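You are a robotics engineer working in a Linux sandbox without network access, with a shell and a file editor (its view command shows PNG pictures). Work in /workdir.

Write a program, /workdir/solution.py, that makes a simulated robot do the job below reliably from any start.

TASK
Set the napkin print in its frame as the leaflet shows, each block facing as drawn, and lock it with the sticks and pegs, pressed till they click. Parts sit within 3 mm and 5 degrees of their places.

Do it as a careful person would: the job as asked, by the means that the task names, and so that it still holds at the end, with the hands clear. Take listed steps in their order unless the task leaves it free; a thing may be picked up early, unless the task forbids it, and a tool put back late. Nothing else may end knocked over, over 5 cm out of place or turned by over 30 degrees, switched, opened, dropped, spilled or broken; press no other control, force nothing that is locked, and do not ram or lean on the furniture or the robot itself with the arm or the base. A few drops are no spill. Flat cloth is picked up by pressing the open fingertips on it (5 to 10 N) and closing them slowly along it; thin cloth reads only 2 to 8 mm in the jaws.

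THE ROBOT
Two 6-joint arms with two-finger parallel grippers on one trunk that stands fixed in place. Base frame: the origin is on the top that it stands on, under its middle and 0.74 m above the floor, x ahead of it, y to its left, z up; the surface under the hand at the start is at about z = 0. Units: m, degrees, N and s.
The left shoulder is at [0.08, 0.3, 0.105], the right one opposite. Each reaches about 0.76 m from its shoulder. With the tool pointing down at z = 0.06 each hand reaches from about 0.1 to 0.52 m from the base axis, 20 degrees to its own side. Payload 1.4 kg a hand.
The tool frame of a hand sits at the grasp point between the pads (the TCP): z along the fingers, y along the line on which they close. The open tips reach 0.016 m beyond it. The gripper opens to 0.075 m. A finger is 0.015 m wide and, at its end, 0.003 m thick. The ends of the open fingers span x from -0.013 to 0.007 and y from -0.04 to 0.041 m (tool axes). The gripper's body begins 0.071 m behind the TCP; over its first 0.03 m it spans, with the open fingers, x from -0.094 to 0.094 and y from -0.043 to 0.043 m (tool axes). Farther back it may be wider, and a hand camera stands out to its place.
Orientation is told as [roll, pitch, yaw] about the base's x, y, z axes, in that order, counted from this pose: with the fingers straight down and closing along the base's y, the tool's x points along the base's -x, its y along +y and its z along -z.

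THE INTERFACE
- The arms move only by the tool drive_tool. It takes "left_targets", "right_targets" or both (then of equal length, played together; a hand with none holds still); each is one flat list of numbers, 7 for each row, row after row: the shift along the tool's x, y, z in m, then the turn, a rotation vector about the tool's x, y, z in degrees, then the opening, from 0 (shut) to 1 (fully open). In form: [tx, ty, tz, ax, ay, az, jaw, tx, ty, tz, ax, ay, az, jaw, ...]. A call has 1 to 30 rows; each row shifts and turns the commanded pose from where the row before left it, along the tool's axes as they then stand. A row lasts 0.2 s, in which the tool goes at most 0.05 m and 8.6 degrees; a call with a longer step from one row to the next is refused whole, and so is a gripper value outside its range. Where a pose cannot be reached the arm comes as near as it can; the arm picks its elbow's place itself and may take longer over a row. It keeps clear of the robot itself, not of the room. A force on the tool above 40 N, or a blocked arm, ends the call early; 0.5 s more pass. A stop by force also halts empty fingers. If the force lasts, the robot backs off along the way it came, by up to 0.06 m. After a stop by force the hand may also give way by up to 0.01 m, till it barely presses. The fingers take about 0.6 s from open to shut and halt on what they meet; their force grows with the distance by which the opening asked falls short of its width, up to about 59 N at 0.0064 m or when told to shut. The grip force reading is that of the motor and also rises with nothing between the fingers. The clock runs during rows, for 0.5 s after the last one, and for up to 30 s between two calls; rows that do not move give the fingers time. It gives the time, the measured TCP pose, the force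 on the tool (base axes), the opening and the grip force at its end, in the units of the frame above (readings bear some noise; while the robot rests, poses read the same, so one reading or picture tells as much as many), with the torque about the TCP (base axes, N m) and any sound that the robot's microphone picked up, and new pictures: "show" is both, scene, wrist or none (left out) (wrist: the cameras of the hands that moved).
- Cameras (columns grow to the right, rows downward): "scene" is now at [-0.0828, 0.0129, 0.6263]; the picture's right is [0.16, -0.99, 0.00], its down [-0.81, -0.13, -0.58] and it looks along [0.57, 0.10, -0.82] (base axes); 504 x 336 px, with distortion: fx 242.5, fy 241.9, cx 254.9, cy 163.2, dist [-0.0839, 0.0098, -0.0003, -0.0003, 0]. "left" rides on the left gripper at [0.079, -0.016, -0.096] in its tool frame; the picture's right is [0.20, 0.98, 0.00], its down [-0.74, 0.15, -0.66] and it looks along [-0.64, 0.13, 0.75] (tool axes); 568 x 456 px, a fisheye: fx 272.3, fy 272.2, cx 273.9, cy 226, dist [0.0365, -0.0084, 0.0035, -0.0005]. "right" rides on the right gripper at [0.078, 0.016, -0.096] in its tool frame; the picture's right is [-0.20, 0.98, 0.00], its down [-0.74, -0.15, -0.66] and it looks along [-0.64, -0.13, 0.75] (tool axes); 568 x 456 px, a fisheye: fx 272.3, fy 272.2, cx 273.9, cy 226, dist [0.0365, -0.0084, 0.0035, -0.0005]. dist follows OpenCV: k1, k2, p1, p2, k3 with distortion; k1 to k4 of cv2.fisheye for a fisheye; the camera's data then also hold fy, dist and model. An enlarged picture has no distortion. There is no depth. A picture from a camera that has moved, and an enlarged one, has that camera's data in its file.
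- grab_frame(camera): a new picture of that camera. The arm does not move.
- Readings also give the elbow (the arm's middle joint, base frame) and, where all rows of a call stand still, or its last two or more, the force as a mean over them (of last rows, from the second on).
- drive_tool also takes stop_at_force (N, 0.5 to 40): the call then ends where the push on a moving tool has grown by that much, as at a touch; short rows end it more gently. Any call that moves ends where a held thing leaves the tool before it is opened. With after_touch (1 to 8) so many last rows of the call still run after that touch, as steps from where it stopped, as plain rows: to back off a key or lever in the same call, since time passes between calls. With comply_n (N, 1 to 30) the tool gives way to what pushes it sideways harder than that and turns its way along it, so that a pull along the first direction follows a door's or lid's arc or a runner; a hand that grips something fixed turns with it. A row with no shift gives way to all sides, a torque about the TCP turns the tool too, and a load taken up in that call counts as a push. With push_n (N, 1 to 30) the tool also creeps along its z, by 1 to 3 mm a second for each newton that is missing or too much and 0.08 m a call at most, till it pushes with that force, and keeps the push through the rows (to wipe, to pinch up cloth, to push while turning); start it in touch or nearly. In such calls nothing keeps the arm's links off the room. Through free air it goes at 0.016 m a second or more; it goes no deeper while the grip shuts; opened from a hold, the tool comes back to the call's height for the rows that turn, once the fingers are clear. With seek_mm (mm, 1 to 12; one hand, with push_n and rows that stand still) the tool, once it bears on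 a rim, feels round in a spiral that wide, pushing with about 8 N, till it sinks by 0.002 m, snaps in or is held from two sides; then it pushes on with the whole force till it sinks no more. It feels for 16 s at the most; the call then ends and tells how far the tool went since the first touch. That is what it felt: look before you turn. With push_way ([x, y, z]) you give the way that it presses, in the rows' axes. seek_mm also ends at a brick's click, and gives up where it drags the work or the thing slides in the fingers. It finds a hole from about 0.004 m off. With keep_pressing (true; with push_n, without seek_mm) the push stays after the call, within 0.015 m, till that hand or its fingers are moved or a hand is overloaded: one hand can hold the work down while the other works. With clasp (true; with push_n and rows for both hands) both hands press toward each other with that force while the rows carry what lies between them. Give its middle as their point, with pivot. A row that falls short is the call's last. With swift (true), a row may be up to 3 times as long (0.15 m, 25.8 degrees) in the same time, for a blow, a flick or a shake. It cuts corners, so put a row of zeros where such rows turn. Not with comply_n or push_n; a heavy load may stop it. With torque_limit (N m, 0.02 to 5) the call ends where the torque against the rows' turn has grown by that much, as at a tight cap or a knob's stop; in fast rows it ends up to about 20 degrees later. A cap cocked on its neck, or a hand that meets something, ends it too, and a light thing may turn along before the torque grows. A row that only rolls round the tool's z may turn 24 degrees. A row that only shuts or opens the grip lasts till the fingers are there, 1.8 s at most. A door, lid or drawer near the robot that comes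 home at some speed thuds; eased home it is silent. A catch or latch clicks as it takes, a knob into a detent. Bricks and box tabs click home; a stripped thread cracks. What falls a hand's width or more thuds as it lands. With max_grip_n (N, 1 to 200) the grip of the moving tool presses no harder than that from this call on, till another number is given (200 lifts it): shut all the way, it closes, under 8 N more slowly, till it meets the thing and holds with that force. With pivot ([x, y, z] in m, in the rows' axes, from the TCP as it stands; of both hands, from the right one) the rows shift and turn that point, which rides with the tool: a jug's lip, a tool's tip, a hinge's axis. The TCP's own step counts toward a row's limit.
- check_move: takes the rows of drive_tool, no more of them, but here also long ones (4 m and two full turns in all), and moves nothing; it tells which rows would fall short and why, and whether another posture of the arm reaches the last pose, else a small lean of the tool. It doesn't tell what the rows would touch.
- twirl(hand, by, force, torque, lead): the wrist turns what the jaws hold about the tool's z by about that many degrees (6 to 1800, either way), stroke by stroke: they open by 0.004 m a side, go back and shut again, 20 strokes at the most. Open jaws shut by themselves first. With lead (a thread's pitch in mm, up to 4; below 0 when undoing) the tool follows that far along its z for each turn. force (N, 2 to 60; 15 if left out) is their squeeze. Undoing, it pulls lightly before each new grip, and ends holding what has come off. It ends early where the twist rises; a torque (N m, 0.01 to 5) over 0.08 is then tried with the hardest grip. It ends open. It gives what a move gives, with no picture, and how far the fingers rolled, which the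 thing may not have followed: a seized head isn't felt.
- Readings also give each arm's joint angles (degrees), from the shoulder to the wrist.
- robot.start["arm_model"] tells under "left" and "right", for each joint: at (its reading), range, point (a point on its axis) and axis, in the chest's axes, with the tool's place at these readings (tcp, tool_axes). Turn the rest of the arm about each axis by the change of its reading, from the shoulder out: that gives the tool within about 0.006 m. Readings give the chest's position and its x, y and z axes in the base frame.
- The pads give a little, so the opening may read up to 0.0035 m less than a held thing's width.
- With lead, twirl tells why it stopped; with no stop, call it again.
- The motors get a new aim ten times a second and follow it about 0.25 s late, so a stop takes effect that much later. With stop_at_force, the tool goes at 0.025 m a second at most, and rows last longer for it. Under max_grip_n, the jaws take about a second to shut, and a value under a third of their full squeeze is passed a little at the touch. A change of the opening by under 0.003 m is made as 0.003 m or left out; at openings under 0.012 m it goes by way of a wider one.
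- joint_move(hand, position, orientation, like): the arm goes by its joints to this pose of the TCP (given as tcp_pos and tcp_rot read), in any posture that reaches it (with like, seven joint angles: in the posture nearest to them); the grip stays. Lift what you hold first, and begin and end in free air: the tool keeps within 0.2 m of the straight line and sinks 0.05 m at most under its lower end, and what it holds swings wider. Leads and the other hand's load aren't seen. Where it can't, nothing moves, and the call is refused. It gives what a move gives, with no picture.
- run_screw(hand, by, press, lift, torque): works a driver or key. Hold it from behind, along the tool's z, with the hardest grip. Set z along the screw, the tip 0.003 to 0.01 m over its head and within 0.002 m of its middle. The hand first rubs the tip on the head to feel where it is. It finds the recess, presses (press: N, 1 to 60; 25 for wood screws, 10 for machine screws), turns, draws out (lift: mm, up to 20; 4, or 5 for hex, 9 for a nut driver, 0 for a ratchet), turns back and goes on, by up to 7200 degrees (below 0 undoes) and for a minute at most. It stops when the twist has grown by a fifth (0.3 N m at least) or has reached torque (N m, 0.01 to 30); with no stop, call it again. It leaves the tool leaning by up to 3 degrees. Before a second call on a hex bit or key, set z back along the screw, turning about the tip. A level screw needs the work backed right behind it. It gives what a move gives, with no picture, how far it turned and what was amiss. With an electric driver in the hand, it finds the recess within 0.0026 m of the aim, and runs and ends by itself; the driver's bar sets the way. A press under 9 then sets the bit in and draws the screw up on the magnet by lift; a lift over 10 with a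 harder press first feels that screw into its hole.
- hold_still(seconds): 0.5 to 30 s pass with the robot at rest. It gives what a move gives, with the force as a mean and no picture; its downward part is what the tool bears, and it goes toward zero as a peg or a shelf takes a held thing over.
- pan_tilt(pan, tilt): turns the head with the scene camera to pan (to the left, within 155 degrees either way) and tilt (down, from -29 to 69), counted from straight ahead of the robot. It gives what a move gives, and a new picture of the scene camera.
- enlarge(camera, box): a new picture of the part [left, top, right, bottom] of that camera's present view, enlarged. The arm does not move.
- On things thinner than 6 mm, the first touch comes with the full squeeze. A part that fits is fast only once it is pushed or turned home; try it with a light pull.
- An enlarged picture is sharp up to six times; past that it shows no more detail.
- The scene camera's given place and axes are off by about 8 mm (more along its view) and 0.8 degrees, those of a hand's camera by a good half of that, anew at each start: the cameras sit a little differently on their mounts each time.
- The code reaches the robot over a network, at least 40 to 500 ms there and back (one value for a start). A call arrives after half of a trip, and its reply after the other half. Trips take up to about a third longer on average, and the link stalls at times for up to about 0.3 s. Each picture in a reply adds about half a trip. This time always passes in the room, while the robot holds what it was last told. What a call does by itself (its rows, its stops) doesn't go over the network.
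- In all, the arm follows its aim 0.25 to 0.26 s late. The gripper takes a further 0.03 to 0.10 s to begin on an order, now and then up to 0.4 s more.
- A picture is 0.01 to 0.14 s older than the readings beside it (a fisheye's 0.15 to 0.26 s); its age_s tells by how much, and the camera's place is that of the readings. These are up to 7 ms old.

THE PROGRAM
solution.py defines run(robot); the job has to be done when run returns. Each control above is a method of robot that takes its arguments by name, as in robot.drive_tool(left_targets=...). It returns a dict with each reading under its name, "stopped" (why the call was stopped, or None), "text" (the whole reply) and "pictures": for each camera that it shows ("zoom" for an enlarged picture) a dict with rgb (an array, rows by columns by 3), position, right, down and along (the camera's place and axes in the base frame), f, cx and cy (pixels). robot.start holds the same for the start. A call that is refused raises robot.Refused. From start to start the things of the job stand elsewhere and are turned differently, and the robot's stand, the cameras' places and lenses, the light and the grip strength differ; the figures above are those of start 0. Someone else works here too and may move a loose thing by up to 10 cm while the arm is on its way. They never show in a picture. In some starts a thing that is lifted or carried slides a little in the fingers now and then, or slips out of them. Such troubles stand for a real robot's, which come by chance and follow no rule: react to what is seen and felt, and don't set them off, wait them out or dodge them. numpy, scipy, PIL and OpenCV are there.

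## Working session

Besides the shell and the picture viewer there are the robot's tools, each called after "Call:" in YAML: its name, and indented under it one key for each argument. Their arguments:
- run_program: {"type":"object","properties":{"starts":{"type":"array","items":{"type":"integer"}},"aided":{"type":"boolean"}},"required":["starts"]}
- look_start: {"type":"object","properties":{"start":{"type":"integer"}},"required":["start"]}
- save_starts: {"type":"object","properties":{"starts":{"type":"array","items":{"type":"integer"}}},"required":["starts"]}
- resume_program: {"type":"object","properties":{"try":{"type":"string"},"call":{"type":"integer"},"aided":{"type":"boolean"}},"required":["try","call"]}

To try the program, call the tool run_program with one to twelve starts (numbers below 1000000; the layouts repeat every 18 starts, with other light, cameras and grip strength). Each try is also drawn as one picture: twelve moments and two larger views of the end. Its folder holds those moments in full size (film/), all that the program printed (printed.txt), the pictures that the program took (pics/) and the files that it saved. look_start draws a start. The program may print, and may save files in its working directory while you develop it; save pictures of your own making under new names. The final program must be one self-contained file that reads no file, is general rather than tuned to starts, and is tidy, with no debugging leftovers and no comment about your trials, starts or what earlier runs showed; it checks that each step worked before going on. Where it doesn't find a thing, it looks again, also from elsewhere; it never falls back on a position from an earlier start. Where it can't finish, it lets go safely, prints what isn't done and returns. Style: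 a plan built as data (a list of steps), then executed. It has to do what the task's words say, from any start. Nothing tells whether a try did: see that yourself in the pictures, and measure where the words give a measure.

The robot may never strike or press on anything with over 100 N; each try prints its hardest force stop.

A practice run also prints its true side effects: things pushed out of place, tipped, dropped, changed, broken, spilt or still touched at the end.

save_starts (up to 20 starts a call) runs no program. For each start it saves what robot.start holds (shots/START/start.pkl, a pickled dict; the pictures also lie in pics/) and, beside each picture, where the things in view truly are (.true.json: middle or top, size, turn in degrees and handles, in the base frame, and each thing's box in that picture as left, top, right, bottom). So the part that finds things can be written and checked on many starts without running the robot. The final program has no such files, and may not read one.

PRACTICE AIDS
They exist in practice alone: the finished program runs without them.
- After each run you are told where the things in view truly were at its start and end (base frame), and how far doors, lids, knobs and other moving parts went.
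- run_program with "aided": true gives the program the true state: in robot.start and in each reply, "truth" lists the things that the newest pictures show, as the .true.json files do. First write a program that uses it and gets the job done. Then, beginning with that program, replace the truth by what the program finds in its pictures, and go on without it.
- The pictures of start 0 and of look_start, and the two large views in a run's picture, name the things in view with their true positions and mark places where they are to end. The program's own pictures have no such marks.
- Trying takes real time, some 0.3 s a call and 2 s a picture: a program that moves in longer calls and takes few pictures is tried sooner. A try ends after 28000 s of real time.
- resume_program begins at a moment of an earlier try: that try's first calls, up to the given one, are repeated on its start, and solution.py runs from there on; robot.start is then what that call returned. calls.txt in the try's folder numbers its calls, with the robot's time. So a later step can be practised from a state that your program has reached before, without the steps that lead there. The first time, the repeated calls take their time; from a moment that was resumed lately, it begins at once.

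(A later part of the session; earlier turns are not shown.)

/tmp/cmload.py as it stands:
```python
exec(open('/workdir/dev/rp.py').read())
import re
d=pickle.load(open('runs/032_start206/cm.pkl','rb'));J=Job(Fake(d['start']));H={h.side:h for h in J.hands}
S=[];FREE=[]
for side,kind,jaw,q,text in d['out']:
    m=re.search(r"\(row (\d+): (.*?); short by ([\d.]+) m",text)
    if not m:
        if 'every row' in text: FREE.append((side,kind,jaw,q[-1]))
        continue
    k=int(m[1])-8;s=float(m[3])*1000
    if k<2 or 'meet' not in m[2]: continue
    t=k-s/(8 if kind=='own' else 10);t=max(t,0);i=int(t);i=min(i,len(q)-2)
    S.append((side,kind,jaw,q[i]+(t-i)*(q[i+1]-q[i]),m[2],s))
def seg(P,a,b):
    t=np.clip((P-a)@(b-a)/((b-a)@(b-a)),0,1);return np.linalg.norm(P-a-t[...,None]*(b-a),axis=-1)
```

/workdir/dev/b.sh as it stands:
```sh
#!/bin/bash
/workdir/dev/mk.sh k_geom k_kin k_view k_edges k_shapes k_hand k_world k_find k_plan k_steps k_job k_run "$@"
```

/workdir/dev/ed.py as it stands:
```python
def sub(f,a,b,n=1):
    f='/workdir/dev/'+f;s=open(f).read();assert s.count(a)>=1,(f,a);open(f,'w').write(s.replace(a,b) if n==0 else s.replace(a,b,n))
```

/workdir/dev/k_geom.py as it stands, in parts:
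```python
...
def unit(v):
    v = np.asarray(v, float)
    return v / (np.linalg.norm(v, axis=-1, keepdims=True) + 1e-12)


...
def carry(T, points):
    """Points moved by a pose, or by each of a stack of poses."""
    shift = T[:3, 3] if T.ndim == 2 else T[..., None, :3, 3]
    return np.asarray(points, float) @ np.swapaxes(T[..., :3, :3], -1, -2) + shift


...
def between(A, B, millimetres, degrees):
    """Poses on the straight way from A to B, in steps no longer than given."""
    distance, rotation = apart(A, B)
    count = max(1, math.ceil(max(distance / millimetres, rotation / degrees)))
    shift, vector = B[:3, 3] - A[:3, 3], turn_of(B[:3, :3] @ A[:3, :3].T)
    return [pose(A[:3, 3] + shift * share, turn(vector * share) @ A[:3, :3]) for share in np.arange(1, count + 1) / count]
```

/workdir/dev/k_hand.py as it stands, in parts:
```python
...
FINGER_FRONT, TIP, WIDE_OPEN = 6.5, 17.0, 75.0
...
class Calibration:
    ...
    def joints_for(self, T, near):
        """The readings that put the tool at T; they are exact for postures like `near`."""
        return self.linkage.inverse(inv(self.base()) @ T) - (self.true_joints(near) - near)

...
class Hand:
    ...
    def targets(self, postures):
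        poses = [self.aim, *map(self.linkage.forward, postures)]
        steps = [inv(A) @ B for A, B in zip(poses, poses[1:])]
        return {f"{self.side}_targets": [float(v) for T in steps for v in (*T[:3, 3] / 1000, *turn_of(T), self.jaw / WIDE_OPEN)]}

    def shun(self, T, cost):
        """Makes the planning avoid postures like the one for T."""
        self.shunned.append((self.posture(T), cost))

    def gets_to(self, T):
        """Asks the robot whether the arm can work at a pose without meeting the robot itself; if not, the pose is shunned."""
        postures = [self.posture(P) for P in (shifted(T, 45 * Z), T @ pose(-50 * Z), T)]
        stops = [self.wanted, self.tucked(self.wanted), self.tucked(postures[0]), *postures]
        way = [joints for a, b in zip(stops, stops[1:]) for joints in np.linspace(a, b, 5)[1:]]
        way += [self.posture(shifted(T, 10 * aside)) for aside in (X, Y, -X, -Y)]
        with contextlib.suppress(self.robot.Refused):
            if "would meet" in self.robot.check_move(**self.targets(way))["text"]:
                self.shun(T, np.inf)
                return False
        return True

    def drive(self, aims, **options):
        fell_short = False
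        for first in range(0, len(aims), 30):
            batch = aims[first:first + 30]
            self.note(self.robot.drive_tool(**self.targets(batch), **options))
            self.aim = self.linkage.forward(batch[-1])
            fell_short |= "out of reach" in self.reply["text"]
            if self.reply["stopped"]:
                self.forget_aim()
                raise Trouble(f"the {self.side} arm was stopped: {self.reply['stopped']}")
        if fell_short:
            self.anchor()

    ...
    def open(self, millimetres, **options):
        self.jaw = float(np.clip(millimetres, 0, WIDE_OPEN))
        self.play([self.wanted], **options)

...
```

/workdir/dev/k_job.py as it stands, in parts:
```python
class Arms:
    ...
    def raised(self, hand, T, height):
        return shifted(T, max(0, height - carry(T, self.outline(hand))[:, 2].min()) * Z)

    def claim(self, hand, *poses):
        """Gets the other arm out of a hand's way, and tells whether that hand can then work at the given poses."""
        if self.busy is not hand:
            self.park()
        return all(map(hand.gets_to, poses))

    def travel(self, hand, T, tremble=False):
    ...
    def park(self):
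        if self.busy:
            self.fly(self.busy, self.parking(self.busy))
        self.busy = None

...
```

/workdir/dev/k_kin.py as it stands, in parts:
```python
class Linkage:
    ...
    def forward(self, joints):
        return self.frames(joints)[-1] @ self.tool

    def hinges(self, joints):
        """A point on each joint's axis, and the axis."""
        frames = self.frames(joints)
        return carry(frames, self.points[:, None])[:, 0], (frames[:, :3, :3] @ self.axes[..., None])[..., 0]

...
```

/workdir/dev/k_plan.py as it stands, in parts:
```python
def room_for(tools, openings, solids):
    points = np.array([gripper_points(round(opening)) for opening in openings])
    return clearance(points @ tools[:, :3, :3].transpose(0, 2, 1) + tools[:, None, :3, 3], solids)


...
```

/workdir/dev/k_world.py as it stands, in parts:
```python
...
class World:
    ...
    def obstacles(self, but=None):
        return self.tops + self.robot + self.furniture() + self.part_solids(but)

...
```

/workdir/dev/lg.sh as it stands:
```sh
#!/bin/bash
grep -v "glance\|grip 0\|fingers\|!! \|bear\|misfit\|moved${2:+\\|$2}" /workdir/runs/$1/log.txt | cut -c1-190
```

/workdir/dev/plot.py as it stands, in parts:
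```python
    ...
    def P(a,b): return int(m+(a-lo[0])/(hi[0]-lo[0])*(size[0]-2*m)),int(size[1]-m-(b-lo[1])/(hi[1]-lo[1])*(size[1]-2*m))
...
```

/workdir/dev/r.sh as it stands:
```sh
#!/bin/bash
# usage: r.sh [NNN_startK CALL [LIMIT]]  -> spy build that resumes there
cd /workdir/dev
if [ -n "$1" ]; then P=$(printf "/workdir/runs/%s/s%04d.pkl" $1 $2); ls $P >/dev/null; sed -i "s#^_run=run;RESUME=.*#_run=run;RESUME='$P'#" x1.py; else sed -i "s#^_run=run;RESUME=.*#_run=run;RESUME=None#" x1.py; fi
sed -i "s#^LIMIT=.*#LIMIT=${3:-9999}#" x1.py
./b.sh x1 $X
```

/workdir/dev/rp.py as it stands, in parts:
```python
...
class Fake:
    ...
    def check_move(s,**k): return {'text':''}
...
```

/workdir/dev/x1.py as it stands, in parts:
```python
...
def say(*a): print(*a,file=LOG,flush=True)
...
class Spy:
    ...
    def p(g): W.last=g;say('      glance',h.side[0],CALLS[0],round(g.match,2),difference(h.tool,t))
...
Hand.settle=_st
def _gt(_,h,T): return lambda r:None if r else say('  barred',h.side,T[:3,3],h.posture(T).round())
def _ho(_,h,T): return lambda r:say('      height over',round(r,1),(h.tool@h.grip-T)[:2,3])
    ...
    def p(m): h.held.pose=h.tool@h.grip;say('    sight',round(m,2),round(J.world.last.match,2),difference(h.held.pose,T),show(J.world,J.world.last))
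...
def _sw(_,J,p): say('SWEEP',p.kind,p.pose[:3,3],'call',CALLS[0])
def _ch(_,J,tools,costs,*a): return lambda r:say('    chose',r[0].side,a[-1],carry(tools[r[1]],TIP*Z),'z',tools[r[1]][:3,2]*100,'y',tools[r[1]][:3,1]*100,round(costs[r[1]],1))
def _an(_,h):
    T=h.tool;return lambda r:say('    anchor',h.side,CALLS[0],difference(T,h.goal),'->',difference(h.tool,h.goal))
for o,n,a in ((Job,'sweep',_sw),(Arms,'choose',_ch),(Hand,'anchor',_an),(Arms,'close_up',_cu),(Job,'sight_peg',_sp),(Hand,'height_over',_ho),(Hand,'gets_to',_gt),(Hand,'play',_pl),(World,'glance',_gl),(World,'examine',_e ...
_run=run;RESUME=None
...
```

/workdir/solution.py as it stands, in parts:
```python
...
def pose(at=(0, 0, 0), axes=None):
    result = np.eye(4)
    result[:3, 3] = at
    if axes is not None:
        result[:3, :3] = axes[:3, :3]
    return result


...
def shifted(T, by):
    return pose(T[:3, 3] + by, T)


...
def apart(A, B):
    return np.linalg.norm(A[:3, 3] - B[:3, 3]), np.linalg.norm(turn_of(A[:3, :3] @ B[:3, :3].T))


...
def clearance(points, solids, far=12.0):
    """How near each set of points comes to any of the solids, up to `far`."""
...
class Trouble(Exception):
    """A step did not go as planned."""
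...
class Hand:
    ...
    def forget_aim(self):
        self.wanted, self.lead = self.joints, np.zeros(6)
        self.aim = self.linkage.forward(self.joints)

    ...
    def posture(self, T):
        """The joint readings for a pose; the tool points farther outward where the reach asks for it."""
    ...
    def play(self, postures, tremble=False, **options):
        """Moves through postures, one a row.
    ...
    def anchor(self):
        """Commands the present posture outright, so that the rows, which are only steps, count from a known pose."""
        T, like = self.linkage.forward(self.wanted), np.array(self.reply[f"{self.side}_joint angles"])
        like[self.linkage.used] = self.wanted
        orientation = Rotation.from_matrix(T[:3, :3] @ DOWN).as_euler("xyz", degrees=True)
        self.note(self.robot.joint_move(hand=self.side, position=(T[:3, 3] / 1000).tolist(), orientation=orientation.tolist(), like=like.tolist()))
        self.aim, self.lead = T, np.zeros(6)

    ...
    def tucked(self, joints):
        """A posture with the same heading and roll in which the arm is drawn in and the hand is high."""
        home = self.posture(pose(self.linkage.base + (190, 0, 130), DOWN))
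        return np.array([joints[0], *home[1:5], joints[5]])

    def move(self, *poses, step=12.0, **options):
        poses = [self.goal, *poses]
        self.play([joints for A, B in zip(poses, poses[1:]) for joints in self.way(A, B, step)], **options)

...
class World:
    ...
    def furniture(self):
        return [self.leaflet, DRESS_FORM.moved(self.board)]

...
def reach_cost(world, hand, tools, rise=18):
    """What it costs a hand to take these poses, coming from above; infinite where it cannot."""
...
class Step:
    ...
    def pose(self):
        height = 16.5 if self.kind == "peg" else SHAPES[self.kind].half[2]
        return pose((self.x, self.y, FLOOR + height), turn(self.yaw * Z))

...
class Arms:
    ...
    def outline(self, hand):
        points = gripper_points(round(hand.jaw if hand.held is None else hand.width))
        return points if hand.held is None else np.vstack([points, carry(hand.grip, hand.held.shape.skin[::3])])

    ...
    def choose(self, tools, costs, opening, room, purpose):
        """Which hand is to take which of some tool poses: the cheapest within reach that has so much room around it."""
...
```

View /workdir/pics/m.png

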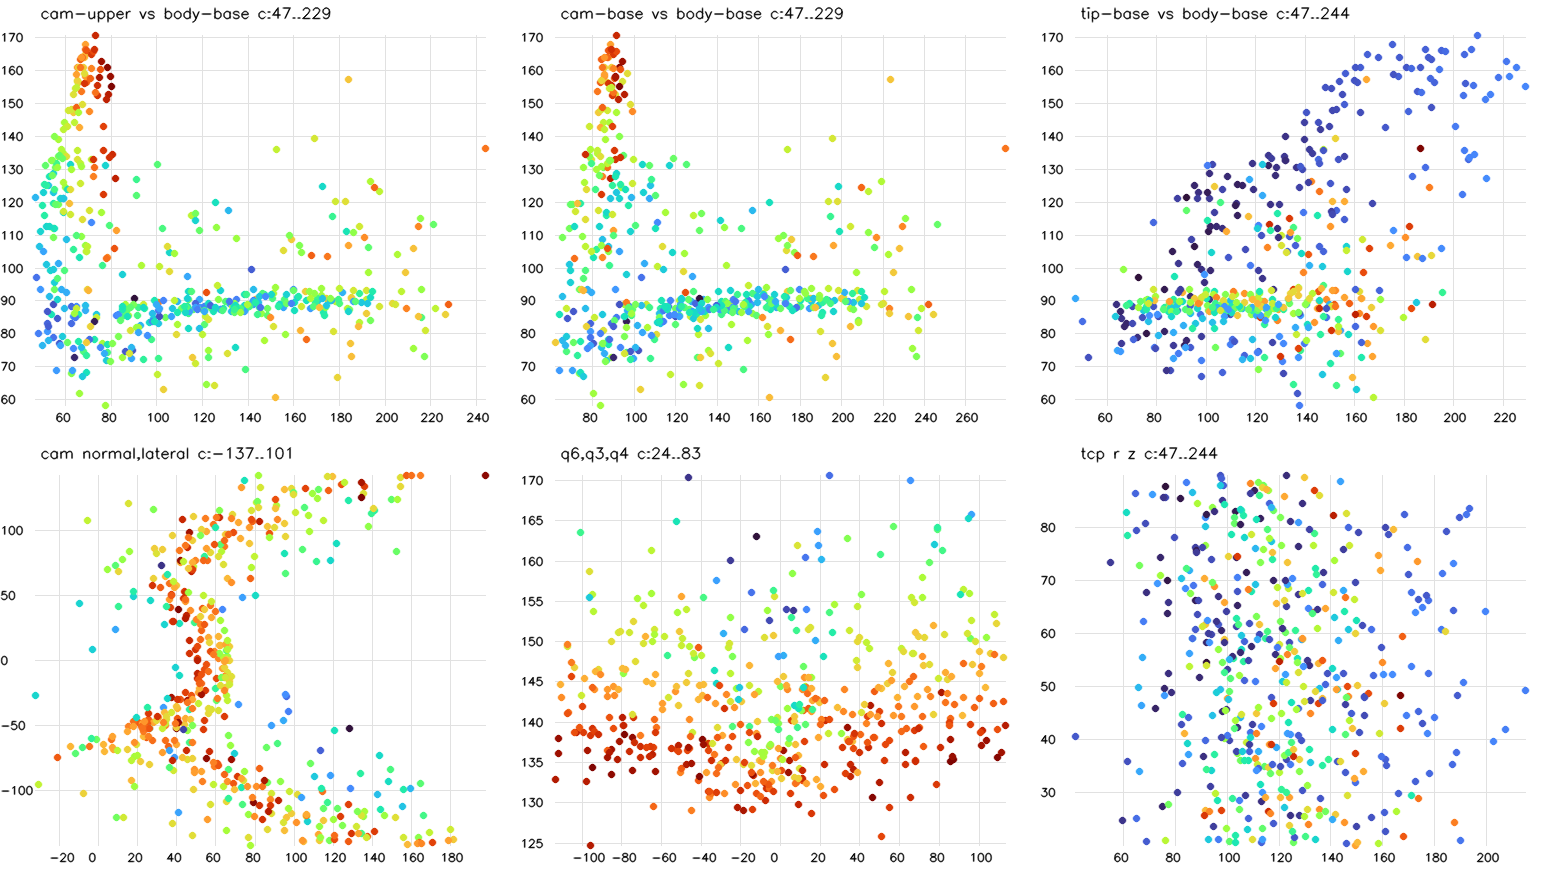

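```bash
cd /workdir; cat > /tmp/a4.py <<'E'
exec(open('/tmp/cmload.py').read())
exec(open('/workdir/dev/plot.py').read())
from scipy.optimize import least_squares
D=[]
for side,kind,jaw,q,why,s in S+[(a,b,c,e,'free',0) for a,b,c,e in FREE]:
    L=H[side].linkage;T=L.forward(q);pts,_=L.hinges(q)
    D.append((T,pts,L.base,jaw,carry(T,L.wrist),why=='free',q,1 if side=='left' else -1,kind=='own'))
T,PT,B,JAW,WR,FR,Q,SG,OWN=[np.array(x) for x in zip(*D)];N=len(T)
def segs(P,a,b):
    a,b=a[:,None],b[:,None];t=np.clip(((P-a)*(b-a)).sum(-1)/((b-a)**2).sum(-1),0,1);return np.linalg.norm(P-a-t[...,None]*(b-a),axis=-1).min(1)
def w(G): return np.einsum('nij,nkj->nki',T[:,:3,:3],G)+T[:,None,:3,3]
def grid(zs,xs,ys): return w(np.array([[(x,y,z) for x in xs for y in ys for z in zs]]*N,float))
cam=w(np.stack([np.full(N,79.),-16*SG,np.full(N,-96.)],1)[:,None])
tip=w(np.stack([np.stack([0*JAW,s*JAW/2,17+0*JAW],1) for s in (1,-1)],1))
fore=np.stack([PT[:,2]+(PT[:,3]-PT[:,2])*t for t in np.linspace(0,1,9)]+[WR],1)
Z0=0*B
def parts(p):
    body=grid((p[0],p[1]),np.linspace(p[2],p[3],4),(-p[4],0,p[4]));O=B*[1,-1,1]
    return np.array([segs(cam,PT[:,1],PT[:,2])-p[5],segs(cam,PT[:,1],PT[:,1]+Z)-p[6],segs(body,B,B+p[7]*Z)-p[8],segs(body,PT[:,1],PT[:,1]+Z)-p[9],segs(tip,B,B+p[7]*Z)-p[10],
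       segs(body,Z0,Z0+700*Z)-p[11],segs(cam,Z0,Z0+700*Z)-p[12],segs(fore,Z0,Z0+700*Z)-p[13],segs(body,O,O+p[7]*Z)-p[8]])
def f(p):
    d=parts(p).min(0);return np.where(FR,np.minimum(d,0),d)
p0=np.array([-55,-90,-94,0,40,55,68,60,60,70,50,50,60,60.])
r=least_squares(lambda p:np.r_[f(p),.1*(p-p0)],p0,loss='soft_l1',f_scale=2);print(r.x);e=f(r.x);P=parts(r.x);w_=P.argmin(0)
for k in range(9): m=(w_==k)&~FR;print(k,m.sum(),np.percentile(e[m],[0,5,25,50,75,95,100]) if m.any() else '')
print('free',np.sort(e[FR])[:10])
for i in np.argsort(-np.abs(e))[:40]: print(e[i].round(),w_[i],FR[i],OWN[i],T[i,:3,3].round(),(T[i,:3,2]*100).round(),Q[i].round(),JAW[i],P[:,i].round())
E
python /tmp/a4.py
```

```text
[-52.4 -72.3 -80.5  -1.6  51.6  54.1  70.5 114.3  75.3  61.   48.6  46.1  32.4  35.3]
0 45 [-7.4 -5.7 -3.2  0.3  3.  16.2 23.4]
1 143 [-15.9 -11.4  -4.2   0.2   4.7  13.5  46.3]
2 71 [-21.6 -11.9  -6.2  -1.3  10.   28.8  40.5]
3 277 [-7.4 -4.4 -2.1 -0.1  2.3 25.7 49.2]
4 2 [-1.6 -1.4 -0.8 -0.   0.8  1.4  1.5]
5 31 [-22.6 -22.3  -8.6   1.9  13.1  27.8  52.4]
6 13 [-12.8 -11.6  -4.1   7.1  24.8  39.2  44.3]
7 14 [-15.9  -8.    1.   12.9  20.5  24.2  25.3]
8 21 [-34.6 -33.4  -3.    4.7  16.3  40.7  66.6]
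free [-25.4 -25.1 -16.1 -16.  -15.5 -13.3 -12.9 -10.9  -9.9  -9.7]
67.0 8 False False [230. 317.  42.] [ 37.  55. -75.] [ 74.  56.  50.  33. 101.  71.] 75.0 [336. 501. 479. 475. 573. 268. 279. 105.  67.]
52.0 5 False False [195.  97.  70.] [ 76.  -5. -65.] [ 95.  -4. 144.  42. 139. -75.] 75.0 [139. 136.  88.  86. 173.  52. 184.  68. 262.]
49.0 3 False True [ 75. 144.  60.] [-22.  27. -94.] [ 66.   0. 126.  74.  85.  51.] 0.0 [115. 110.  54.  49. 104.  63.  89. 140. 295.]
47.0 3 False True [  75. -149.   44.] [-15. -26. -95.] [ 69.  -0. 129.  68.  87.  45.] 0.0 [ 98.  89.  53.  47.  99.  60. 107. 127. 287.]
46.0 1 False False [ 130. -177.   41.] [-20. -30. -93.] [ 67.   3. 128.  70.  86. -40.] 75.0 [ 51.  46.  56.  51.  65.  72. 243. 137. 310.]
46.0 3 False True [ 117. -109.   24.] [ 59.  26. -76.] [ 93. -33. 156.  41. 127.  96.] 36.0 [141. 125.  46.  46. 142.  66.  68. 137. 301.]
44.0 6 False False [104. 153.  38.] [-11.  54. -83.] [ 65.  10. 123.  80.  98.  90.] 75.0 [166. 152.  63.  58.  64. 105.  44. 145. 307.]
41.0 8 False False [ 214. -268.   40.] [ 55. -42. -72.] [ 79.  45.  70.  29. 117.  78.] 36.0 [364. 474. 430. 424. 534. 215. 247.  84.  41.]
41.0 2 False False [168. 198.  39.] [ 43.  68. -59.] [ 86.  24. 130.  73. 119. -30.] 36.0 [ 54.  73.  41.  41.  80. 108. 197.  48. 318.]
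40.0 8 False False [ 164. -120.   21.] [ 24.  11. -96.] [ 85.  53.  55.  77. 104. -38.] 75.0 [151. 284. 326. 322. 356.  98. 146.  50.  40.]
39.0 2 False False [118. 105.  45.] [ 11. -63. -77.] [ 42. -51. 166.  32.  67.  83.] 75.0 [121. 104.  39.  44. 138. 131.  96. 233. 340.]
36.0 6 False False [187. -33.  29.] [ 69.  35. -64.] [ 77. -18. 155.   5. 126.  84.] 0.0 [213. 196. 132. 130. 257.  98.  36. 117. 249.]
-35.0 8 False False [ 164. -255.   72.] [ 65. -45. -61.] [ 89.  46.  62.  35. 130.  23.] 36.0 [290. 388. 423. 418. 517. 197. 157.  30. -35.]
34.0 3 False True [120. 166.  56.] [-56.   6. -83.] [ 33.   4. 131.  76.  75.  65.] 0.0 [139. 134.  40.  34.  94. 168. 129. 250. 363.]
34.0 1 False False [ 244. -184.   22.] [ 48.  60. -64.] [  9. -38. 165.  11.  59.  -0.] 0.0 [ 50.  34.  92.  92. 182. 215. 240. 271. 418.]
33.0 3 False True [122. 170.  59.] [-43.  11. -90.] [ 38.   0. 129.  75.  80.  55.] 75.0 [118. 114.  38.  33.  55. 152. 121. 238. 353.]
-33.0 8 False False [142. 230.  71.] [ 47.  37. -80.] [ 88.  49.  51.  55. 117.  20.] 36.0 [230. 352. 412. 407. 489. 186. 121.  37. -33.]
33.0 5 False True [ 82. 151.  61.] [  7.  13. -99.] [ 95. -10. 131.  67.  93. -36.] 75.0 [ 46.  41.  50.  45.  74.  33. 204.  59. 272.]
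32.0 3 False True [  81. -158.   38.] [-24.   2. -97.] [ 58. -13. 139.  60.  77.  32.] 36.0 [ 63.  50.  35.  32.  80.  88. 149. 178. 312.]
32.0 3 False True [ 93. 124.  29.] [  -0.    0. -100.] [  93.  -20.  143.   57.   90. -100.] 75.0 [143. 127.  37.  32.  97.  45. 179. 108. 299.]
31.0 3 False True [117. 137.  29.] [ -2. -26. -96.] [ 79. -30. 148.  47.  86. -57.] 75.0 [ 61.  45.  36.  31.  96.  67. 247. 140. 287.]
31.0 3 False True [118. 169.  60.] [-57. -13. -81.] [ 30.   4. 132.  72.  67.  27.] 75.0 [ 72.  82.  36.  31.  57. 152. 165. 255. 360.]
31.0 2 False True [ 227. -182.   60.] [ 54.  40. -74.] [ 60. -62. 166.  37. 106. -96.] 75.0 [114.  97.  31.  34. 143. 144. 329. 212. 356.]
31.0 3 False True [ 118. -159.   21.] [  0. -13. -99.] [ 56. -14. 141.  59.  95.  75.] 0.0 [124. 108.  33.  31. 102. 123.  84. 182. 333.]
-30.0 8 False False [ 165. -251.   46.] [  6. -62. -78.] [ 83.  35.  90.  16.  89. -97.] 0.0 [350. 421. 392. 388. 523. 140. 266.  59. -30.]
30.0 3 False True [157. 209.  23.] [  7.  56. -83.] [ 74.  10. 134.  68. 102. -50.] 75.0 [ 77.  72.  32.  30.  43. 110. 251. 104. 324.]
30.0 3 False True [ 148. -364.   36.] [-34.  37. -86.] [-48.   6. 131.  72.  91.  36.] 0.0 [ 63.  57.  35.  30.  52. 365. 345. 314. 618.]
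29.0 3 False True [110. 151.  34.] [   0.    6. -100.] [ 58. -19. 141.  61.  92.  77.] 0.0 [129. 112.  33.  29. 107. 115.  79. 180. 329.]
29.0 2 False True [227. 191.  27.] [ 63.  45. -64.] [ 80.   9. 146.  52. 134. -79.] 75.0 [137. 131.  29.  50. 132. 134. 239.  93. 347.]
29.0 2 False True [198. 367.  26.] [  6. -76. -64.] [-67.  19. 132.  75.  69.  79.] 75.0 [167. 160.  29.  33.  77. 362. 475. 376. 610.]
28.0 2 False True [ 131. -182.   49.] [-69.  40. -60.] [ 13.  18. 134.  72.  57.  14.] 36.0 [ 48.  66.  28.  30.  72. 198. 220. 285. 398.]
27.0 2 False True [109. 109.  73.] [-18. -75. -64.] [ 24. -35. 162.  41.  41.  78.] 75.0 [121. 106.  27.  34. 137. 145. 134. 263. 359.]
27.0 6 False False [180. -22.  38.] [ 61.   5. -79.] [ 79.   2. 125.  41. 126.  73.] 36.0 [216. 200. 162. 157. 244.  91.  27.  82. 209.]
27.0 1 False True [ 90. 156.  68.] [  -2.   -1. -100.] [ 88. -20. 134.  66.  89. -37.] 75.0 [ 37.  27.  41.  37.  74.  55. 229. 104. 287.]
26.0 3 False True [ 99. 169.  39.] [-27.   3. -96.] [ 49.  -9. 138.  63.  79.  36.] 0.0 [ 72.  61.  30.  26.  87. 110. 140. 206. 341.]
26.0 3 False True [ 78. 109.  42.] [-20. -28. -94.] [ 55. -28. 150.  50.  71.  96.] 36.0 [160. 144.  27.  26. 134. 104.  59. 196. 315.]
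-25.0 7 True False [ 80. 128.  36.] [ 39.  31. -87.] [102.  30.  96.  40. 117. -62.] 36.0 [234. 271. 287. 283. 370.  26.  90. -25.  52.]
25.0 3 False True [ 85. 136.  37.] [-24.   4. -97.] [ 55. -15. 141.  63.  80.  92.] 75.0 [161. 145.  28.  25.  85. 113.  58. 186. 325.]
25.0 7 False False [194. 114.  67.] [ 64.  48. -60.] [ 90.  23. 120.  76. 130. -53.] 0.0 [126. 163. 104. 102. 180.  73. 165.  25. 254.]
-25.0 5 True False [ 80. -68.  89.] [  -9.   -1. -100.] [ 92.  -5. 117.  69.  85. -74.] 0.0 [155. 146. 111. 107. 184. -25. 158.  41. 225.]
```

```bash
cd /workdir; cat dev/ed.py; cat > /tmp/e.py <<'E'
from ed import sub
sub('k_hand','''        postures = [self.posture(P) for P in (shifted(T, 45 * Z), T @ pose(-50 * Z), T)]
        stops = [self.wanted, self.tucked(self.wanted), self.tucked(postures[0]), *postures]
        way = [joints for a, b in zip(stops, stops[1:]) for joints in np.linspace(a, b, 5)[1:]]
        way += [self.posture(shifted(T, 10 * aside)) for aside in (X, Y, -X, -Y)]
''','''        around = [self.posture(shifted(P, 7 * aside)) for P in (shifted(T, 60 * Z), T @ pose(-50 * Z), T) for aside in (X, Y, -X, -Y)]
        stops = [self.wanted, self.tucked(self.wanted), self.tucked(around[0]), around[0]]
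        way = [joints for a, b in zip(stops, stops[1:]) for joints in np.linspace(a, b, 7)[1:]] + around[1:]
''')
sub('k_hand','''        fell_short = False
        for first''','''        for first''')
sub('k_hand','''            fell_short |= "out of reach" in self.reply["text"]
''','')
sub('k_hand','''        if fell_short:
            self.anchor()
''','')
sub('k_hand','''    def swing_to(self''','''    def catch_up(self):
        """Mends, in free air, the error that rows leave behind when they fall short."""
        distance, rotation = apart(self.tool, self.goal)
        if distance > 40 or rotation > 15:
            self.forget_aim()
            raise Trouble(f"the {self.side} arm has not got there")
        if distance > 6 or rotation > 1.5:
            self.anchor()

    def swing_to(self''')
sub('k_job','''self.outline(hand)), obstacles).min(), up + across + down))''','''self.outline(hand)), obstacles).min(), up + across, down))''')
sub('k_job','''        hand.play(max(ways, key=lambda way: way[0])[1], tremble)
''','''        _, across, down = max(ways, key=lambda way: way[0])
        hand.play(across)
        hand.catch_up()
        hand.play(down, tremble)
''')
sub('k_job','''    def choose(self, tools, costs, opening, room, purpose):
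        """Which hand is to take which of some tool poses: the cheapest within reach that has so much room around it."""
        tools, costs = np.array(tools), np.array(costs, float)
        while len(tools):
            totals = np.array([costs + reach_cost(self.world, hand, tools) + 0.4 * (hand is not self.busy) for hand in self.hands])
''','''    def choose(self, tools, costs, opening, room, purpose, later=()):
        """Which hand is to take which of some tool poses: the cheapest within reach that has so much room around it.

        `later` holds further lists of poses that the hand has to go on to.
        """
        tools, costs = np.array(tools), np.array(costs, float)
        stages = [tools, *map(np.array, later)]
        while len(tools):
            totals = np.array([costs + np.max([reach_cost(self.world, hand, stage) for stage in stages], 0) + 0.4 * (hand is not self.busy)
                               for hand in self.hands])
''')
sub('k_job','''totals[:, best].argmin()], tools[best]):''','''totals[:, best].argmin()], *(stage[best] for stage in stages)):''')
sub('k_job','''            gains = free * (room + clearance((middle + shifts)[:, None], world.robot + world.furniture(), 110.0) / 2)
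''','''            elbow_room = clearance((middle + shifts)[:, None], world.robot + world.furniture(), 110.0)
            gains = free * (room + elbow_room / 2 + np.minimum(np.linalg.norm(middle + shifts, axis=1), 350) / 10)
''')
sub('k_job','''        hand, best = self.choose(tools, costs, 0, 2, f"take the {part.kind}")
''','''        halfway, ends = ([shifted(T, share * stroke) for T, stroke in zip(tools, strokes)] for share in (0.4, 1))
        hand, best = self.choose(tools, costs, 0, 2, f"take the {part.kind}", (halfway, ends))
''')
sub('k_job','''        hand.move(shifted(tools[best], strokes[best]), step=4)''','''        hand.move(ends[best], step=4)''')
E
PYTHONPATH=/workdir/dev python /tmp/e.py; python - <<'E'
p='/workdir/dev/x1.py';s=open(p).read()
s=s.replace("def _ch(_,J,tools,costs,*a): return lambda r:say('    chose',r[0].side,a[-1]","def _ch(_,J,tools,costs,*a): return lambda r:say('    chose',r[0].side,a[2]")
s=s.replace("for o,n,a in ((Job,'sweep',_sw),","def _cup(_,h): say('      lag',np.array(apart(h.tool,h.goal)))\nfor o,n,a in ((Hand,'catch_up',_cup),(Job,'sweep',_sw),")
open(p,'w').write(s)
E
sed -i 's/|moved/|moved\\|lag/' dev/lg.sh; dev/r.sh 029_start206 299 480; tail -3 solution.py
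```

```text
def sub(f,a,b,n=1):
    f='/workdir/dev/'+f;s=open(f).read();assert s.count(a)>=1,(f,a);open(f,'w').write(s.replace(a,b) if n==0 else s.replace(a,b,n))
    except Enough: pass
    except Exception: say(traceback.format_exc());raise
    print('calls',CALLS[0],'cpu',round(time.process_time()))Traceback (most recent call last):
  File "/tmp/e.py", line 2, in <module>
    sub('k_hand','''        postures = [self.posture(P) for P in (shifted(T, 45 * Z), T @ pose(-50 * Z), T)]
    ~~~^^^^^^^^^^^^^^^^^^^^^^^^^^^^^^^^^^^^^^^^^^^^^^^^^^^^^^^^^^^^^^^^^^^^^^^^^^^^^^^^^^^^^^^^^^^^^^^^^^^^^
            stops = [self.wanted, self.tucked(self.wanted), self.tucked(postures[0]), *postures]
            ^^^^^^^^^^^^^^^^^^^^^^^^^^^^^^^^^^^^^^^^^^^^^^^^^^^^^^^^^^^^^^^^^^^^^^^^^^^^^^^^^^^^
    ...<4 lines>...
            way = [joints for a, b in zip(stops, stops[1:]) for joints in np.linspace(a, b, 7)[1:]] + around[1:]
            ^^^^^^^^^^^^^^^^^^^^^^^^^^^^^^^^^^^^^^^^^^^^^^^^^^^^^^^^^^^^^^^^^^^^^^^^^^^^^^^^^^^^^^^^^^^^^^^^^^^^
    ''')
    ^^^^
  File "/workdir/dev/ed.py", line 2, in sub
    f='/workdir/dev/'+f;s=open(f).read();assert s.count(a)>=1,(f,a);open(f,'w').write(s.replace(a,b) if n==0 else s.replace(a,b,n))
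                          ~~~~^^^
FileNotFoundError: [Errno 2] No such file or directory: '/workdir/dev/k_hand'
```

```bash
cd /workdir; sed -i "s#f='/workdir/dev/'+f;#f='/workdir/dev/'+f+('' if f.endswith('.py') else '.py');#" dev/ed.py; PYTHONPATH=/workdir/dev python /tmp/e.py; dev/r.sh 029_start206 299 480; grep -c catch_up solution.py; python -c "import ast;ast.parse(open('/workdir/solution.py').read())"
```

```text
3
```

Call:
resume_program:
  try: "029_start206"
  call: 299

```text
start 206: the program ran to its end; ended at 694 s after 63 calls; force stops 0; side effects: none; picture: runs/033_start206/film.png
truly, at the start (base frame, m): corner block middle [0.133, 0.166, 0.018], turned 120.0 degrees; corner block middle [0.289, 0.266, 0.021], turned -109.0 degrees; corner block middle [0.118, 0.3, 0.012], turned -123.0 degrees; corner block middle [0.229, 0.215, 0.021], turned 118.0 degrees; long border block middle [0.385, 0.216, 0.021], turned 174.0 degrees; long border block middle [0.286, 0.411, 0.021], turned 79.0 degrees; short border block middle [0.235, -0.095, 0.021], turned 33.0 degrees; short border block middle [0.374, -0.159, 0.021], turned 49.0 degrees; flower block middle [0.227, -0.194, 0.021], turned -44.0 degrees; long locking stick middle [0.397, 0.077, 0.018], turned -79.0 degrees; short locking stick middle [0.177, -0.315, 0.018], turned -25.0 degrees; taper peg middle [0.379, -0.232, 0.022], turned -13.0 degrees; taper peg middle [0.436, -0.281, 0.008], turned 63.0 degrees; printing parts board middle [0.275, 0.05, 0.011], turned -90.0 degrees; printing frame middle [0.24, 0.05, 0.019], turned -90.0 degrees; printing leaflet middle [0.587, 0.042, 0.133], turned -84.0 degrees
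truly, at the end (base frame, m): corner block middle [0.218, 0.123, 0.03], turned 0.0 degrees; corner block middle [0.29, 0.124, 0.03], turned -90.0 degrees; corner block middle [0.118, 0.3, 0.012], turned -123.0 degrees; corner block middle [0.29, 0.004, 0.03], turned 180.0 degrees; long border block middle [0.218, 0.064, 0.03], turned 90.0 degrees; long border block middle [0.29, 0.064, 0.03], turned -90.0 degrees; short border block middle [0.254, 0.124, 0.03], turned 0.0 degrees; short border block middle [0.254, 0.004, 0.03], turned 180.0 degrees; flower block middle [0.254, 0.064, 0.03], turned -90.0 degrees; long locking stick middle [0.397, 0.077, 0.018], turned -79.0 degrees; short locking stick middle [0.177, -0.315, 0.018], turned -25.0 degrees; taper peg middle [0.38, -0.23, 0.022], turned 43.0 degrees; taper peg middle [0.436, -0.281, 0.008], turned 63.0 degrees
Trying again: a pose is out of reach.
Trying again: a pose is out of reach.
Trying again: a pose is out of reach.
Trying again: a pose is out of reach.
Trying again: a pose is out of reach.
Stopping, as too many attempts have failed.
Not done: near right corner, short stick, long stick, near peg, right peg.
calls 362 cpu 53
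```

```bash
cd /workdir; cut -c1-200 runs/033_start206/log.txt | head -70
```

```text
FETCH near right corner call 299 t 0.0 cpu 1
  barred left [119.7 290.1  28. ] [ 23. -20. 148.  65.  96. -11.]
FETCH near right corner call 300 t 0.0 cpu 2
  barred left [122.3 288.4  24.6] [ 25.   0. 143.  66.  98.  -8.]
FETCH near right corner call 301 t 0.0 cpu 4
SWEEP corner [116.  292.6  11.6] call 301
  barred left [130.7 315.6  22.7] [-18.  -1. 141.  68. 103.  44.]
  barred left [134.2 315.6  20. ] [-18.  11. 136.  76. 107.  77.]
   !! gets_to Trouble('a pose is out of reach')
   !! choose Trouble('a pose is out of reach')
   !! sweep Trouble('a pose is out of reach')
   !! fetch Trouble('a pose is out of reach')
      lag [1.4 0.5]
    anchor left 308 [-0.8  0.4 -1.2 -0.2  0.   0.4] -> [ 0.3  0.2 -1.  -0.2  0.   0.1]
SURVEY 317 missing {} placed 8 v001
FETCH near right corner call 317 t 639.0 cpu 13
SWEEP corner [116.  292.6  11.6] call 317
   !! gets_to Trouble('a pose is out of reach')
   !! choose Trouble('a pose is out of reach')
   !! sweep Trouble('a pose is out of reach')
   !! fetch Trouble('a pose is out of reach')
SURVEY 326 missing {} placed 8 v002
FETCH near right corner call 326 t 639.0 cpu 21
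SWEEP corner [116.  292.6  11.6] call 326
   !! gets_to Trouble('a pose is out of reach')
   !! choose Trouble('a pose is out of reach')
   !! sweep Trouble('a pose is out of reach')
   !! fetch Trouble('a pose is out of reach')
SURVEY 335 missing {} placed 8 v003
FETCH near right corner call 335 t 639.0 cpu 29
SWEEP corner [116.  292.6  11.6] call 335
   !! gets_to Trouble('a pose is out of reach')
   !! choose Trouble('a pose is out of reach')
   !! sweep Trouble('a pose is out of reach')
   !! fetch Trouble('a pose is out of reach')
SURVEY 344 missing {} placed 8 v004
FETCH near right corner call 344 t 639.0 cpu 37
SWEEP corner [116.  292.6  11.6] call 344
   !! gets_to Trouble('a pose is out of reach')
   !! choose Trouble('a pose is out of reach')
   !! sweep Trouble('a pose is out of reach')
   !! fetch Trouble('a pose is out of reach')
SURVEY 353 missing {} placed 8 v005
FETCH near right corner call 353 t 639.0 cpu 45
SWEEP corner [116.  292.6  11.6] call 353
   !! gets_to Trouble('a pose is out of reach')
   !! choose Trouble('a pose is out of reach')
   !! sweep Trouble('a pose is out of reach')
   !! fetch Trouble('a pose is out of reach')
SURVEY 362 missing {} placed 8 v006
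```

```bash
cd /workdir; python - <<'E'
p='dev/k_hand.py';s=open(p).read()
a=s.index('    def gets_to');b=s.index('    def drive(')
s=s[:a]+'''    def gets_to(self, T):
        """Asks the robot whether the arm can work at and around a pose without meeting the robot itself."""
        try:
            around = [self.posture(shifted(P, 7 * aside)) for P in (shifted(T, 60 * Z), T @ pose(-50 * Z), T) for aside in (X, Y, -X, -Y)]
            stops = [self.wanted, self.tucked(self.wanted), self.tucked(around[0]), around[0]]
            way = [joints for a, b in zip(stops, stops[1:]) for joints in np.linspace(a, b, 7)[1:]] + around[1:]
            return "would meet" not in self.robot.check_move(**self.targets(way))["text"]
        except Trouble:
            return False
        except self.robot.Refused:
            return True

'''+s[b:]
s=s.replace("self.shunned.append((self.posture(T), cost))","self.shunned.append((self.calibration.joints_for(T, self.linkage.at), cost))")
open(p,'w').write(s)
E
cat > /tmp/e.py <<'E'
from ed import sub
sub('k_job','''        """Gets the other arm out of a hand's way, and tells whether that hand can then work at the given poses."""
        if self.busy is not hand:
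            self.park()
        return all(map(hand.gets_to, poses))
''','''        """Gets the other arm out of a hand's way, and tells whether that hand can work at some poses; one where it cannot is shunned."""
        if self.busy is not hand:
            self.park()
        for T in poses:
            if not hand.gets_to(T):
                hand.shun(T, np.inf)
                return False
        return True
''')
E
PYTHONPATH=/workdir/dev python /tmp/e.py; sed -i "s/say('  barred',h.side,T\[:3,3\],h.posture(T).round())/say('  barred',h.side,T[:3,3],h.calibration.joints_for(T,h.linkage.at).round())/" dev/x1.py;  dev/r.sh 029_start206 299 480
```

```text
(no output)
```

Call:
resume_program:
  try: "029_start206"
  call: 299

```text
start 206: the program ran to its end; ended at 690 s after 78 calls; force stops 0; side effects: none; picture: runs/034_start206/film.png
truly, at the start (base frame, m): corner block middle [0.133, 0.166, 0.018], turned 120.0 degrees; corner block middle [0.289, 0.266, 0.021], turned -109.0 degrees; corner block middle [0.118, 0.3, 0.012], turned -123.0 degrees; corner block middle [0.229, 0.215, 0.021], turned 118.0 degrees; long border block middle [0.385, 0.216, 0.021], turned 174.0 degrees; long border block middle [0.286, 0.411, 0.021], turned 79.0 degrees; short border block middle [0.235, -0.095, 0.021], turned 33.0 degrees; short border block middle [0.374, -0.159, 0.021], turned 49.0 degrees; flower block middle [0.227, -0.194, 0.021], turned -44.0 degrees; long locking stick middle [0.397, 0.077, 0.018], turned -79.0 degrees; short locking stick middle [0.177, -0.315, 0.018], turned -25.0 degrees; taper peg middle [0.379, -0.232, 0.022], turned -13.0 degrees; taper peg middle [0.436, -0.281, 0.008], turned 63.0 degrees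; printing parts board middle [0.275, 0.05, 0.011], turned -90.0 degrees; printing frame middle [0.24, 0.05, 0.019], turned -90.0 degrees; printing leaflet middle [0.587, 0.042, 0.133], turned -84.0 degrees
truly, at the end (base frame, m): corner block middle [0.218, 0.123, 0.03], turned 0.0 degrees; corner block middle [0.29, 0.124, 0.03], turned -90.0 degrees; corner block middle [0.118, 0.3, 0.012], turned -123.0 degrees; corner block middle [0.29, 0.004, 0.03], turned 180.0 degrees; long border block middle [0.218, 0.064, 0.03], turned 90.0 degrees; long border block middle [0.29, 0.064, 0.03], turned -90.0 degrees; short border block middle [0.254, 0.124, 0.03], turned 0.0 degrees; short border block middle [0.254, 0.004, 0.03], turned 180.0 degrees; flower block middle [0.254, 0.064, 0.03], turned -90.0 degrees; long locking stick middle [0.397, 0.077, 0.018], turned -79.0 degrees; short locking stick middle [0.177, -0.315, 0.018], turned -25.0 degrees; taper peg middle [0.38, -0.23, 0.022], turned 43.0 degrees; taper peg middle [0.436, -0.281, 0.008], turned 63.0 degrees
Trying again: no hand can get there to take the corner.
Trying again: no hand can get there to take the corner.
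Trying again: no hand can get there to take the corner.
Trying again: no hand can get there to take the corner.
Trying again: no hand can get there to take the corner.
Stopping, as too many attempts have failed.
Not done: near right corner, short stick, long stick, near peg, right peg.
calls 377 cpu 48
```

```bash
cd /workdir; grep -v glance runs/034_start206/log.txt | cut -c1-200 | head -120
```

```text
FETCH near right corner call 299 t 0.0 cpu 0
  barred left [119.7 290.1  28. ] [ 23. -20. 148.  65.  96. -11.]
FETCH near right corner call 300 t 0.0 cpu 2
  barred left [122.3 288.4  24.6] [ 25.   0. 143.  66.  98.  -8.]
FETCH near right corner call 301 t 0.0 cpu 4
SWEEP corner [116.  292.6  11.6] call 301
  barred left [130.7 315.6  22.7] [-18.  -1. 141.  68. 103.  44.]
  barred left [134.2 315.6  20. ] [-18.  11. 136.  75. 107.  77.]
  barred left [128.2 309.6  22.7] [  4. -13. 146.  69. 113.  67.]
  barred left [130.7 315.6  22.7] [-22.  -7. 143.  71. 105.  70.]
  barred left [128.2 321.6  22.7] [-45.  -1. 143.  67.  94.  45.]
  barred left [128.2 321.6  22.7] [ -18.  -17.  146.   77.   81. -112.]
  barred left [130.7 324.1  20. ] [-22.   8. 138.  76.  78. -89.]
  barred left [126.6 315.6  24.4] [-29. -25. 149.  68. 101.  61.]
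  barred left [128.2 321.6  22.7] [-17. -10. 144.  72.  80. -81.]
  barred left [130.7 324.1  20. ] [-48.  12. 138.  74.  97.  73.]
  barred left [128.2 321.6  22.7] [-49.  -7. 145.  71.  96.  71.]
  barred left [122.2 324.1  22.7] [-42. -18. 148.  71.  72. -77.]
  barred left [122.2 327.6  20. ] [-54.   6. 141.  71.  70. -63.]
  barred left [122.2 327.6  20. ] [-81.   8. 145.  70.  89.  66.]
  barred left [119.3 288.4  22.7] [-10.  -9. 146.  67.  77. -44.]
  barred left [122.  323.8  22.7] [-40.   2. 142.  66.  92.  19.]
  barred left [122.2 324.1  22.7] [-74.  -7. 149.  66.  87.  44.]
  barred left [122.2 324.1  22.7] [ -42.  -26.  150.   76.   73. -107.]
  barred left [122.2 324.1  22.7] [-67.  -4. 147.  64.  83.  20.]
  barred left [119.1 320.9  24.4] [-53. -28. 151.  70.  97.  66.]
  barred left [122.  323.8  22.7] [-33.   2. 141.  65.  88.  -5.]
  barred left [122.  323.8  22.7] [-27.  -0. 142.  66.  85. -29.]
   !! choose Trouble('no hand can get there to take the corner')
   !! sweep Trouble('no hand can get there to take the corner')
   !! fetch Trouble('no hand can get there to take the corner')
      lag [1.5 0.3]
    anchor left 323 [-1.1  0.1 -0.4  0.  -0.   0.3] -> [-0.1  0.6 -0.5  0.1 -0.1  0.2]
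SURVEY 332 missing {} placed 8 v001
FETCH near right corner call 332 t 640.8 cpu 11
SWEEP corner [116.  292.6  11.6] call 332
   !! choose Trouble('no hand can get there to take the corner')
   !! sweep Trouble('no hand can get there to take the corner')
   !! fetch Trouble('no hand can get there to take the corner')
SURVEY 341 missing {} placed 8 v002
FETCH near right corner call 341 t 640.8 cpu 18
SWEEP corner [116.  292.6  11.6] call 341
   !! choose Trouble('no hand can get there to take the corner')
   !! sweep Trouble('no hand can get there to take the corner')
   !! fetch Trouble('no hand can get there to take the corner')
SURVEY 350 missing {} placed 8 v003
FETCH near right corner call 350 t 640.8 cpu 25
SWEEP corner [116.  292.6  11.6] call 350
   !! choose Trouble('no hand can get there to take the corner')
   !! sweep Trouble('no hand can get there to take the corner')
   !! fetch Trouble('no hand can get there to take the corner')
SURVEY 359 missing {} placed 8 v004
FETCH near right corner call 359 t 640.8 cpu 33
SWEEP corner [116.  292.6  11.6] call 359
   !! choose Trouble('no hand can get there to take the corner')
   !! sweep Trouble('no hand can get there to take the corner')
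   !! fetch Trouble('no hand can get there to take the corner')
SURVEY 368 missing {} placed 8 v005
FETCH near right corner call 368 t 640.8 cpu 40
SWEEP corner [116.  292.6  11.6] call 368
   !! choose Trouble('no hand can get there to take the corner')
   !! sweep Trouble('no hand can get there to take the corner')
   !! fetch Trouble('no hand can get there to take the corner')
SURVEY 377 missing {} placed 8 v006
```

```bash
cd /workdir; cat > /tmp/e.py <<'E'
from ed import sub
sub('k_hand','''            around = [self.posture(shifted(P, 7 * aside)) for P in (shifted(T, 60 * Z), T @ pose(-50 * Z), T) for aside in (X, Y, -X, -Y)]
''','''            around = [self.posture(shifted(P, 5 * aside)) for P in (self.ascent(T, 60)[-1], T @ pose(-50 * Z), T) for aside in (X, Y, -X, -Y)]
''')
sub('k_hand','''    def way(self, start, end, millimetres):
        """Postures on the straight line from one pose to another."""
        postures = [self.posture(start)]
        for T in between(start, end, 0.95 * millimetres, 6):
            postures += self.swing_to(postures[-1], self.posture(T), millimetres)
        return postures[1:]
''','''    def way(self, poses, millimetres):
        """Postures on the straight lines from pose to pose."""
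        postures = [self.posture(poses[0])]
        for start, end in zip(poses, poses[1:]):
            for T in between(start, end, 0.95 * millimetres, 6):
                postures += self.swing_to(postures[-1], self.posture(T), millimetres)
        return postures[1:]

    def ascent(self, T, rise):
        """The poses by which the tool rises from T; close to its shoulder it also gives way outward."""
        away = (T[:3, 3] - self.linkage.base) * [1, 1, 0]
        outward = min(150 - np.linalg.norm(away), rise - 10)
        if outward <= 0:
            return [T, shifted(T, rise * Z)]
        return [T, shifted(T, 10 * Z), shifted(T, rise * Z + outward * unit(away))]
''')
sub('k_hand','''        poses = [self.goal, *poses]
        self.play([joints for A, B in zip(poses, poses[1:]) for joints in self.way(A, B, step)], **options)
''','''        self.play(self.way([self.goal, *poses], step), **options)
''')
sub('k_job','''    def raised(self, hand, T, height):
        return shifted(T, max(0, height - carry(T, self.outline(hand))[:, 2].min()) * Z)
''','''    def ascent(self, hand, T, height):
        return hand.ascent(T, max(0, height - carry(T, self.outline(hand))[:, 2].min()))
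''')
sub('k_job','''            up = hand.way(hand.goal, self.raised(hand, hand.goal, height), 14)
            over = self.raised(hand, T, height)
            down = [hand.posture(over)] + hand.way(over, T, 14)
            stops = [up[-1], *[hand.tucked(end) for end in (up[-1], down[0]) if tucked], down[0]]
''','''            up, descent = hand.way(self.ascent(hand, hand.goal, height), 14), self.ascent(hand, T, height)[::-1]
            over, down = hand.posture(descent[0]), hand.way(descent, 14)
            stops = [up[-1], *[hand.tucked(end) for end in (up[-1], over) if tucked], over]
''')
sub('k_job','''        tools, costs = np.array(tools), np.array(costs, float)
        stages = [tools, *map(np.array, later)]
        while len(tools):
            totals = np.array([costs + np.max([reach_cost(self.world, hand, stage) for stage in stages], 0) + 0.4 * (hand is not self.busy)
                               for hand in self.hands])
            cheapest = np.argsort(totals.min(0))[:min(200, np.isfinite(totals).any(0).sum())]
            if not len(cheapest):
                break
            costs[cheapest[room_for(tools[cheapest], [opening] * len(cheapest), self.world.obstacles()) <= room]] = np.inf
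            for best in cheapest[np.isfinite(costs[cheapest])][:1]:
                if self.claim(hand := self.hands[totals[:, best].argmin()], *(stage[best] for stage in stages)):
                    return hand, best
''','''        stages, costs = np.array([tools, *later]), np.array(costs, float)
        while len(left := np.flatnonzero(np.isfinite(costs))):
            totals = np.full((len(self.hands), len(costs)), np.inf)
            for total, hand in zip(totals, self.hands):
                total[left] = np.max([reach_cost(self.world, hand, stage[left]) for stage in stages], 0) + 0.4 * (hand is not self.busy)
            costs[np.isinf(totals).all(0)] = np.inf
            cheapest = np.argsort(costs + totals.min(0))[:200]
            costs[cheapest[room_for(stages[0, cheapest], [opening] * len(cheapest), self.world.obstacles()) <= room]] = np.inf
            for best in cheapest[np.isfinite(costs[cheapest])][:1]:
                if self.claim(hand := self.hands[totals[:, best].argmin()], *stages[:, best]):
                    return hand, best
''')
sub('k_job','''for lean in (15, 30, 45) for a in''','''for lean in (15, 30, 45, 55) for a in''')
sub('k_job','''                tools += [pose(tip - 9 * way, R) @ pose(-TIP * Z) for R in attitudes]
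                costs += [-gains[best] / 15] * len(attitudes)
                strokes += [shifts[best] + 6 * way] * len(attitudes)
''','''                for aside in (0, 6, -6):
                    tools += [pose(tip - 9 * way + aside * np.cross(Z, way), R) @ pose(-TIP * Z) for R in attitudes]
                    costs += [abs(aside) / 12 - gains[best] / 15] * len(attitudes)
                    strokes += [shifts[best] + 6 * way] * len(attitudes)
''')
sub('k_job','''        hand.move(ends[best], step=4)
        hand.move(shifted(hand.goal, 30 * Z - 5 * unit(strokes[best])), step=8)
''','''        hand.move(ends[best], shifted(ends[best], -5 * unit(strokes[best])), step=4)
''')
E
PYTHONPATH=/workdir/dev python /tmp/e.py; grep -n "\.way(\|raised" dev/k_*.py; dev/r.sh 029_start206 299 480
```

```text
dev/k_hand.py:269:        self.play(self.way([self.goal, *poses], step), **options)
dev/k_job.py:38:            up, descent = hand.way(self.ascent(hand, hand.goal, height), 14), self.ascent(hand, T, height)[::-1]
dev/k_job.py:39:            over, down = hand.posture(descent[0]), hand.way(descent, 14)
dev/k_shapes.py:36:    """A wooden printing block with a raised, inked pattern on its +z face."""
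```

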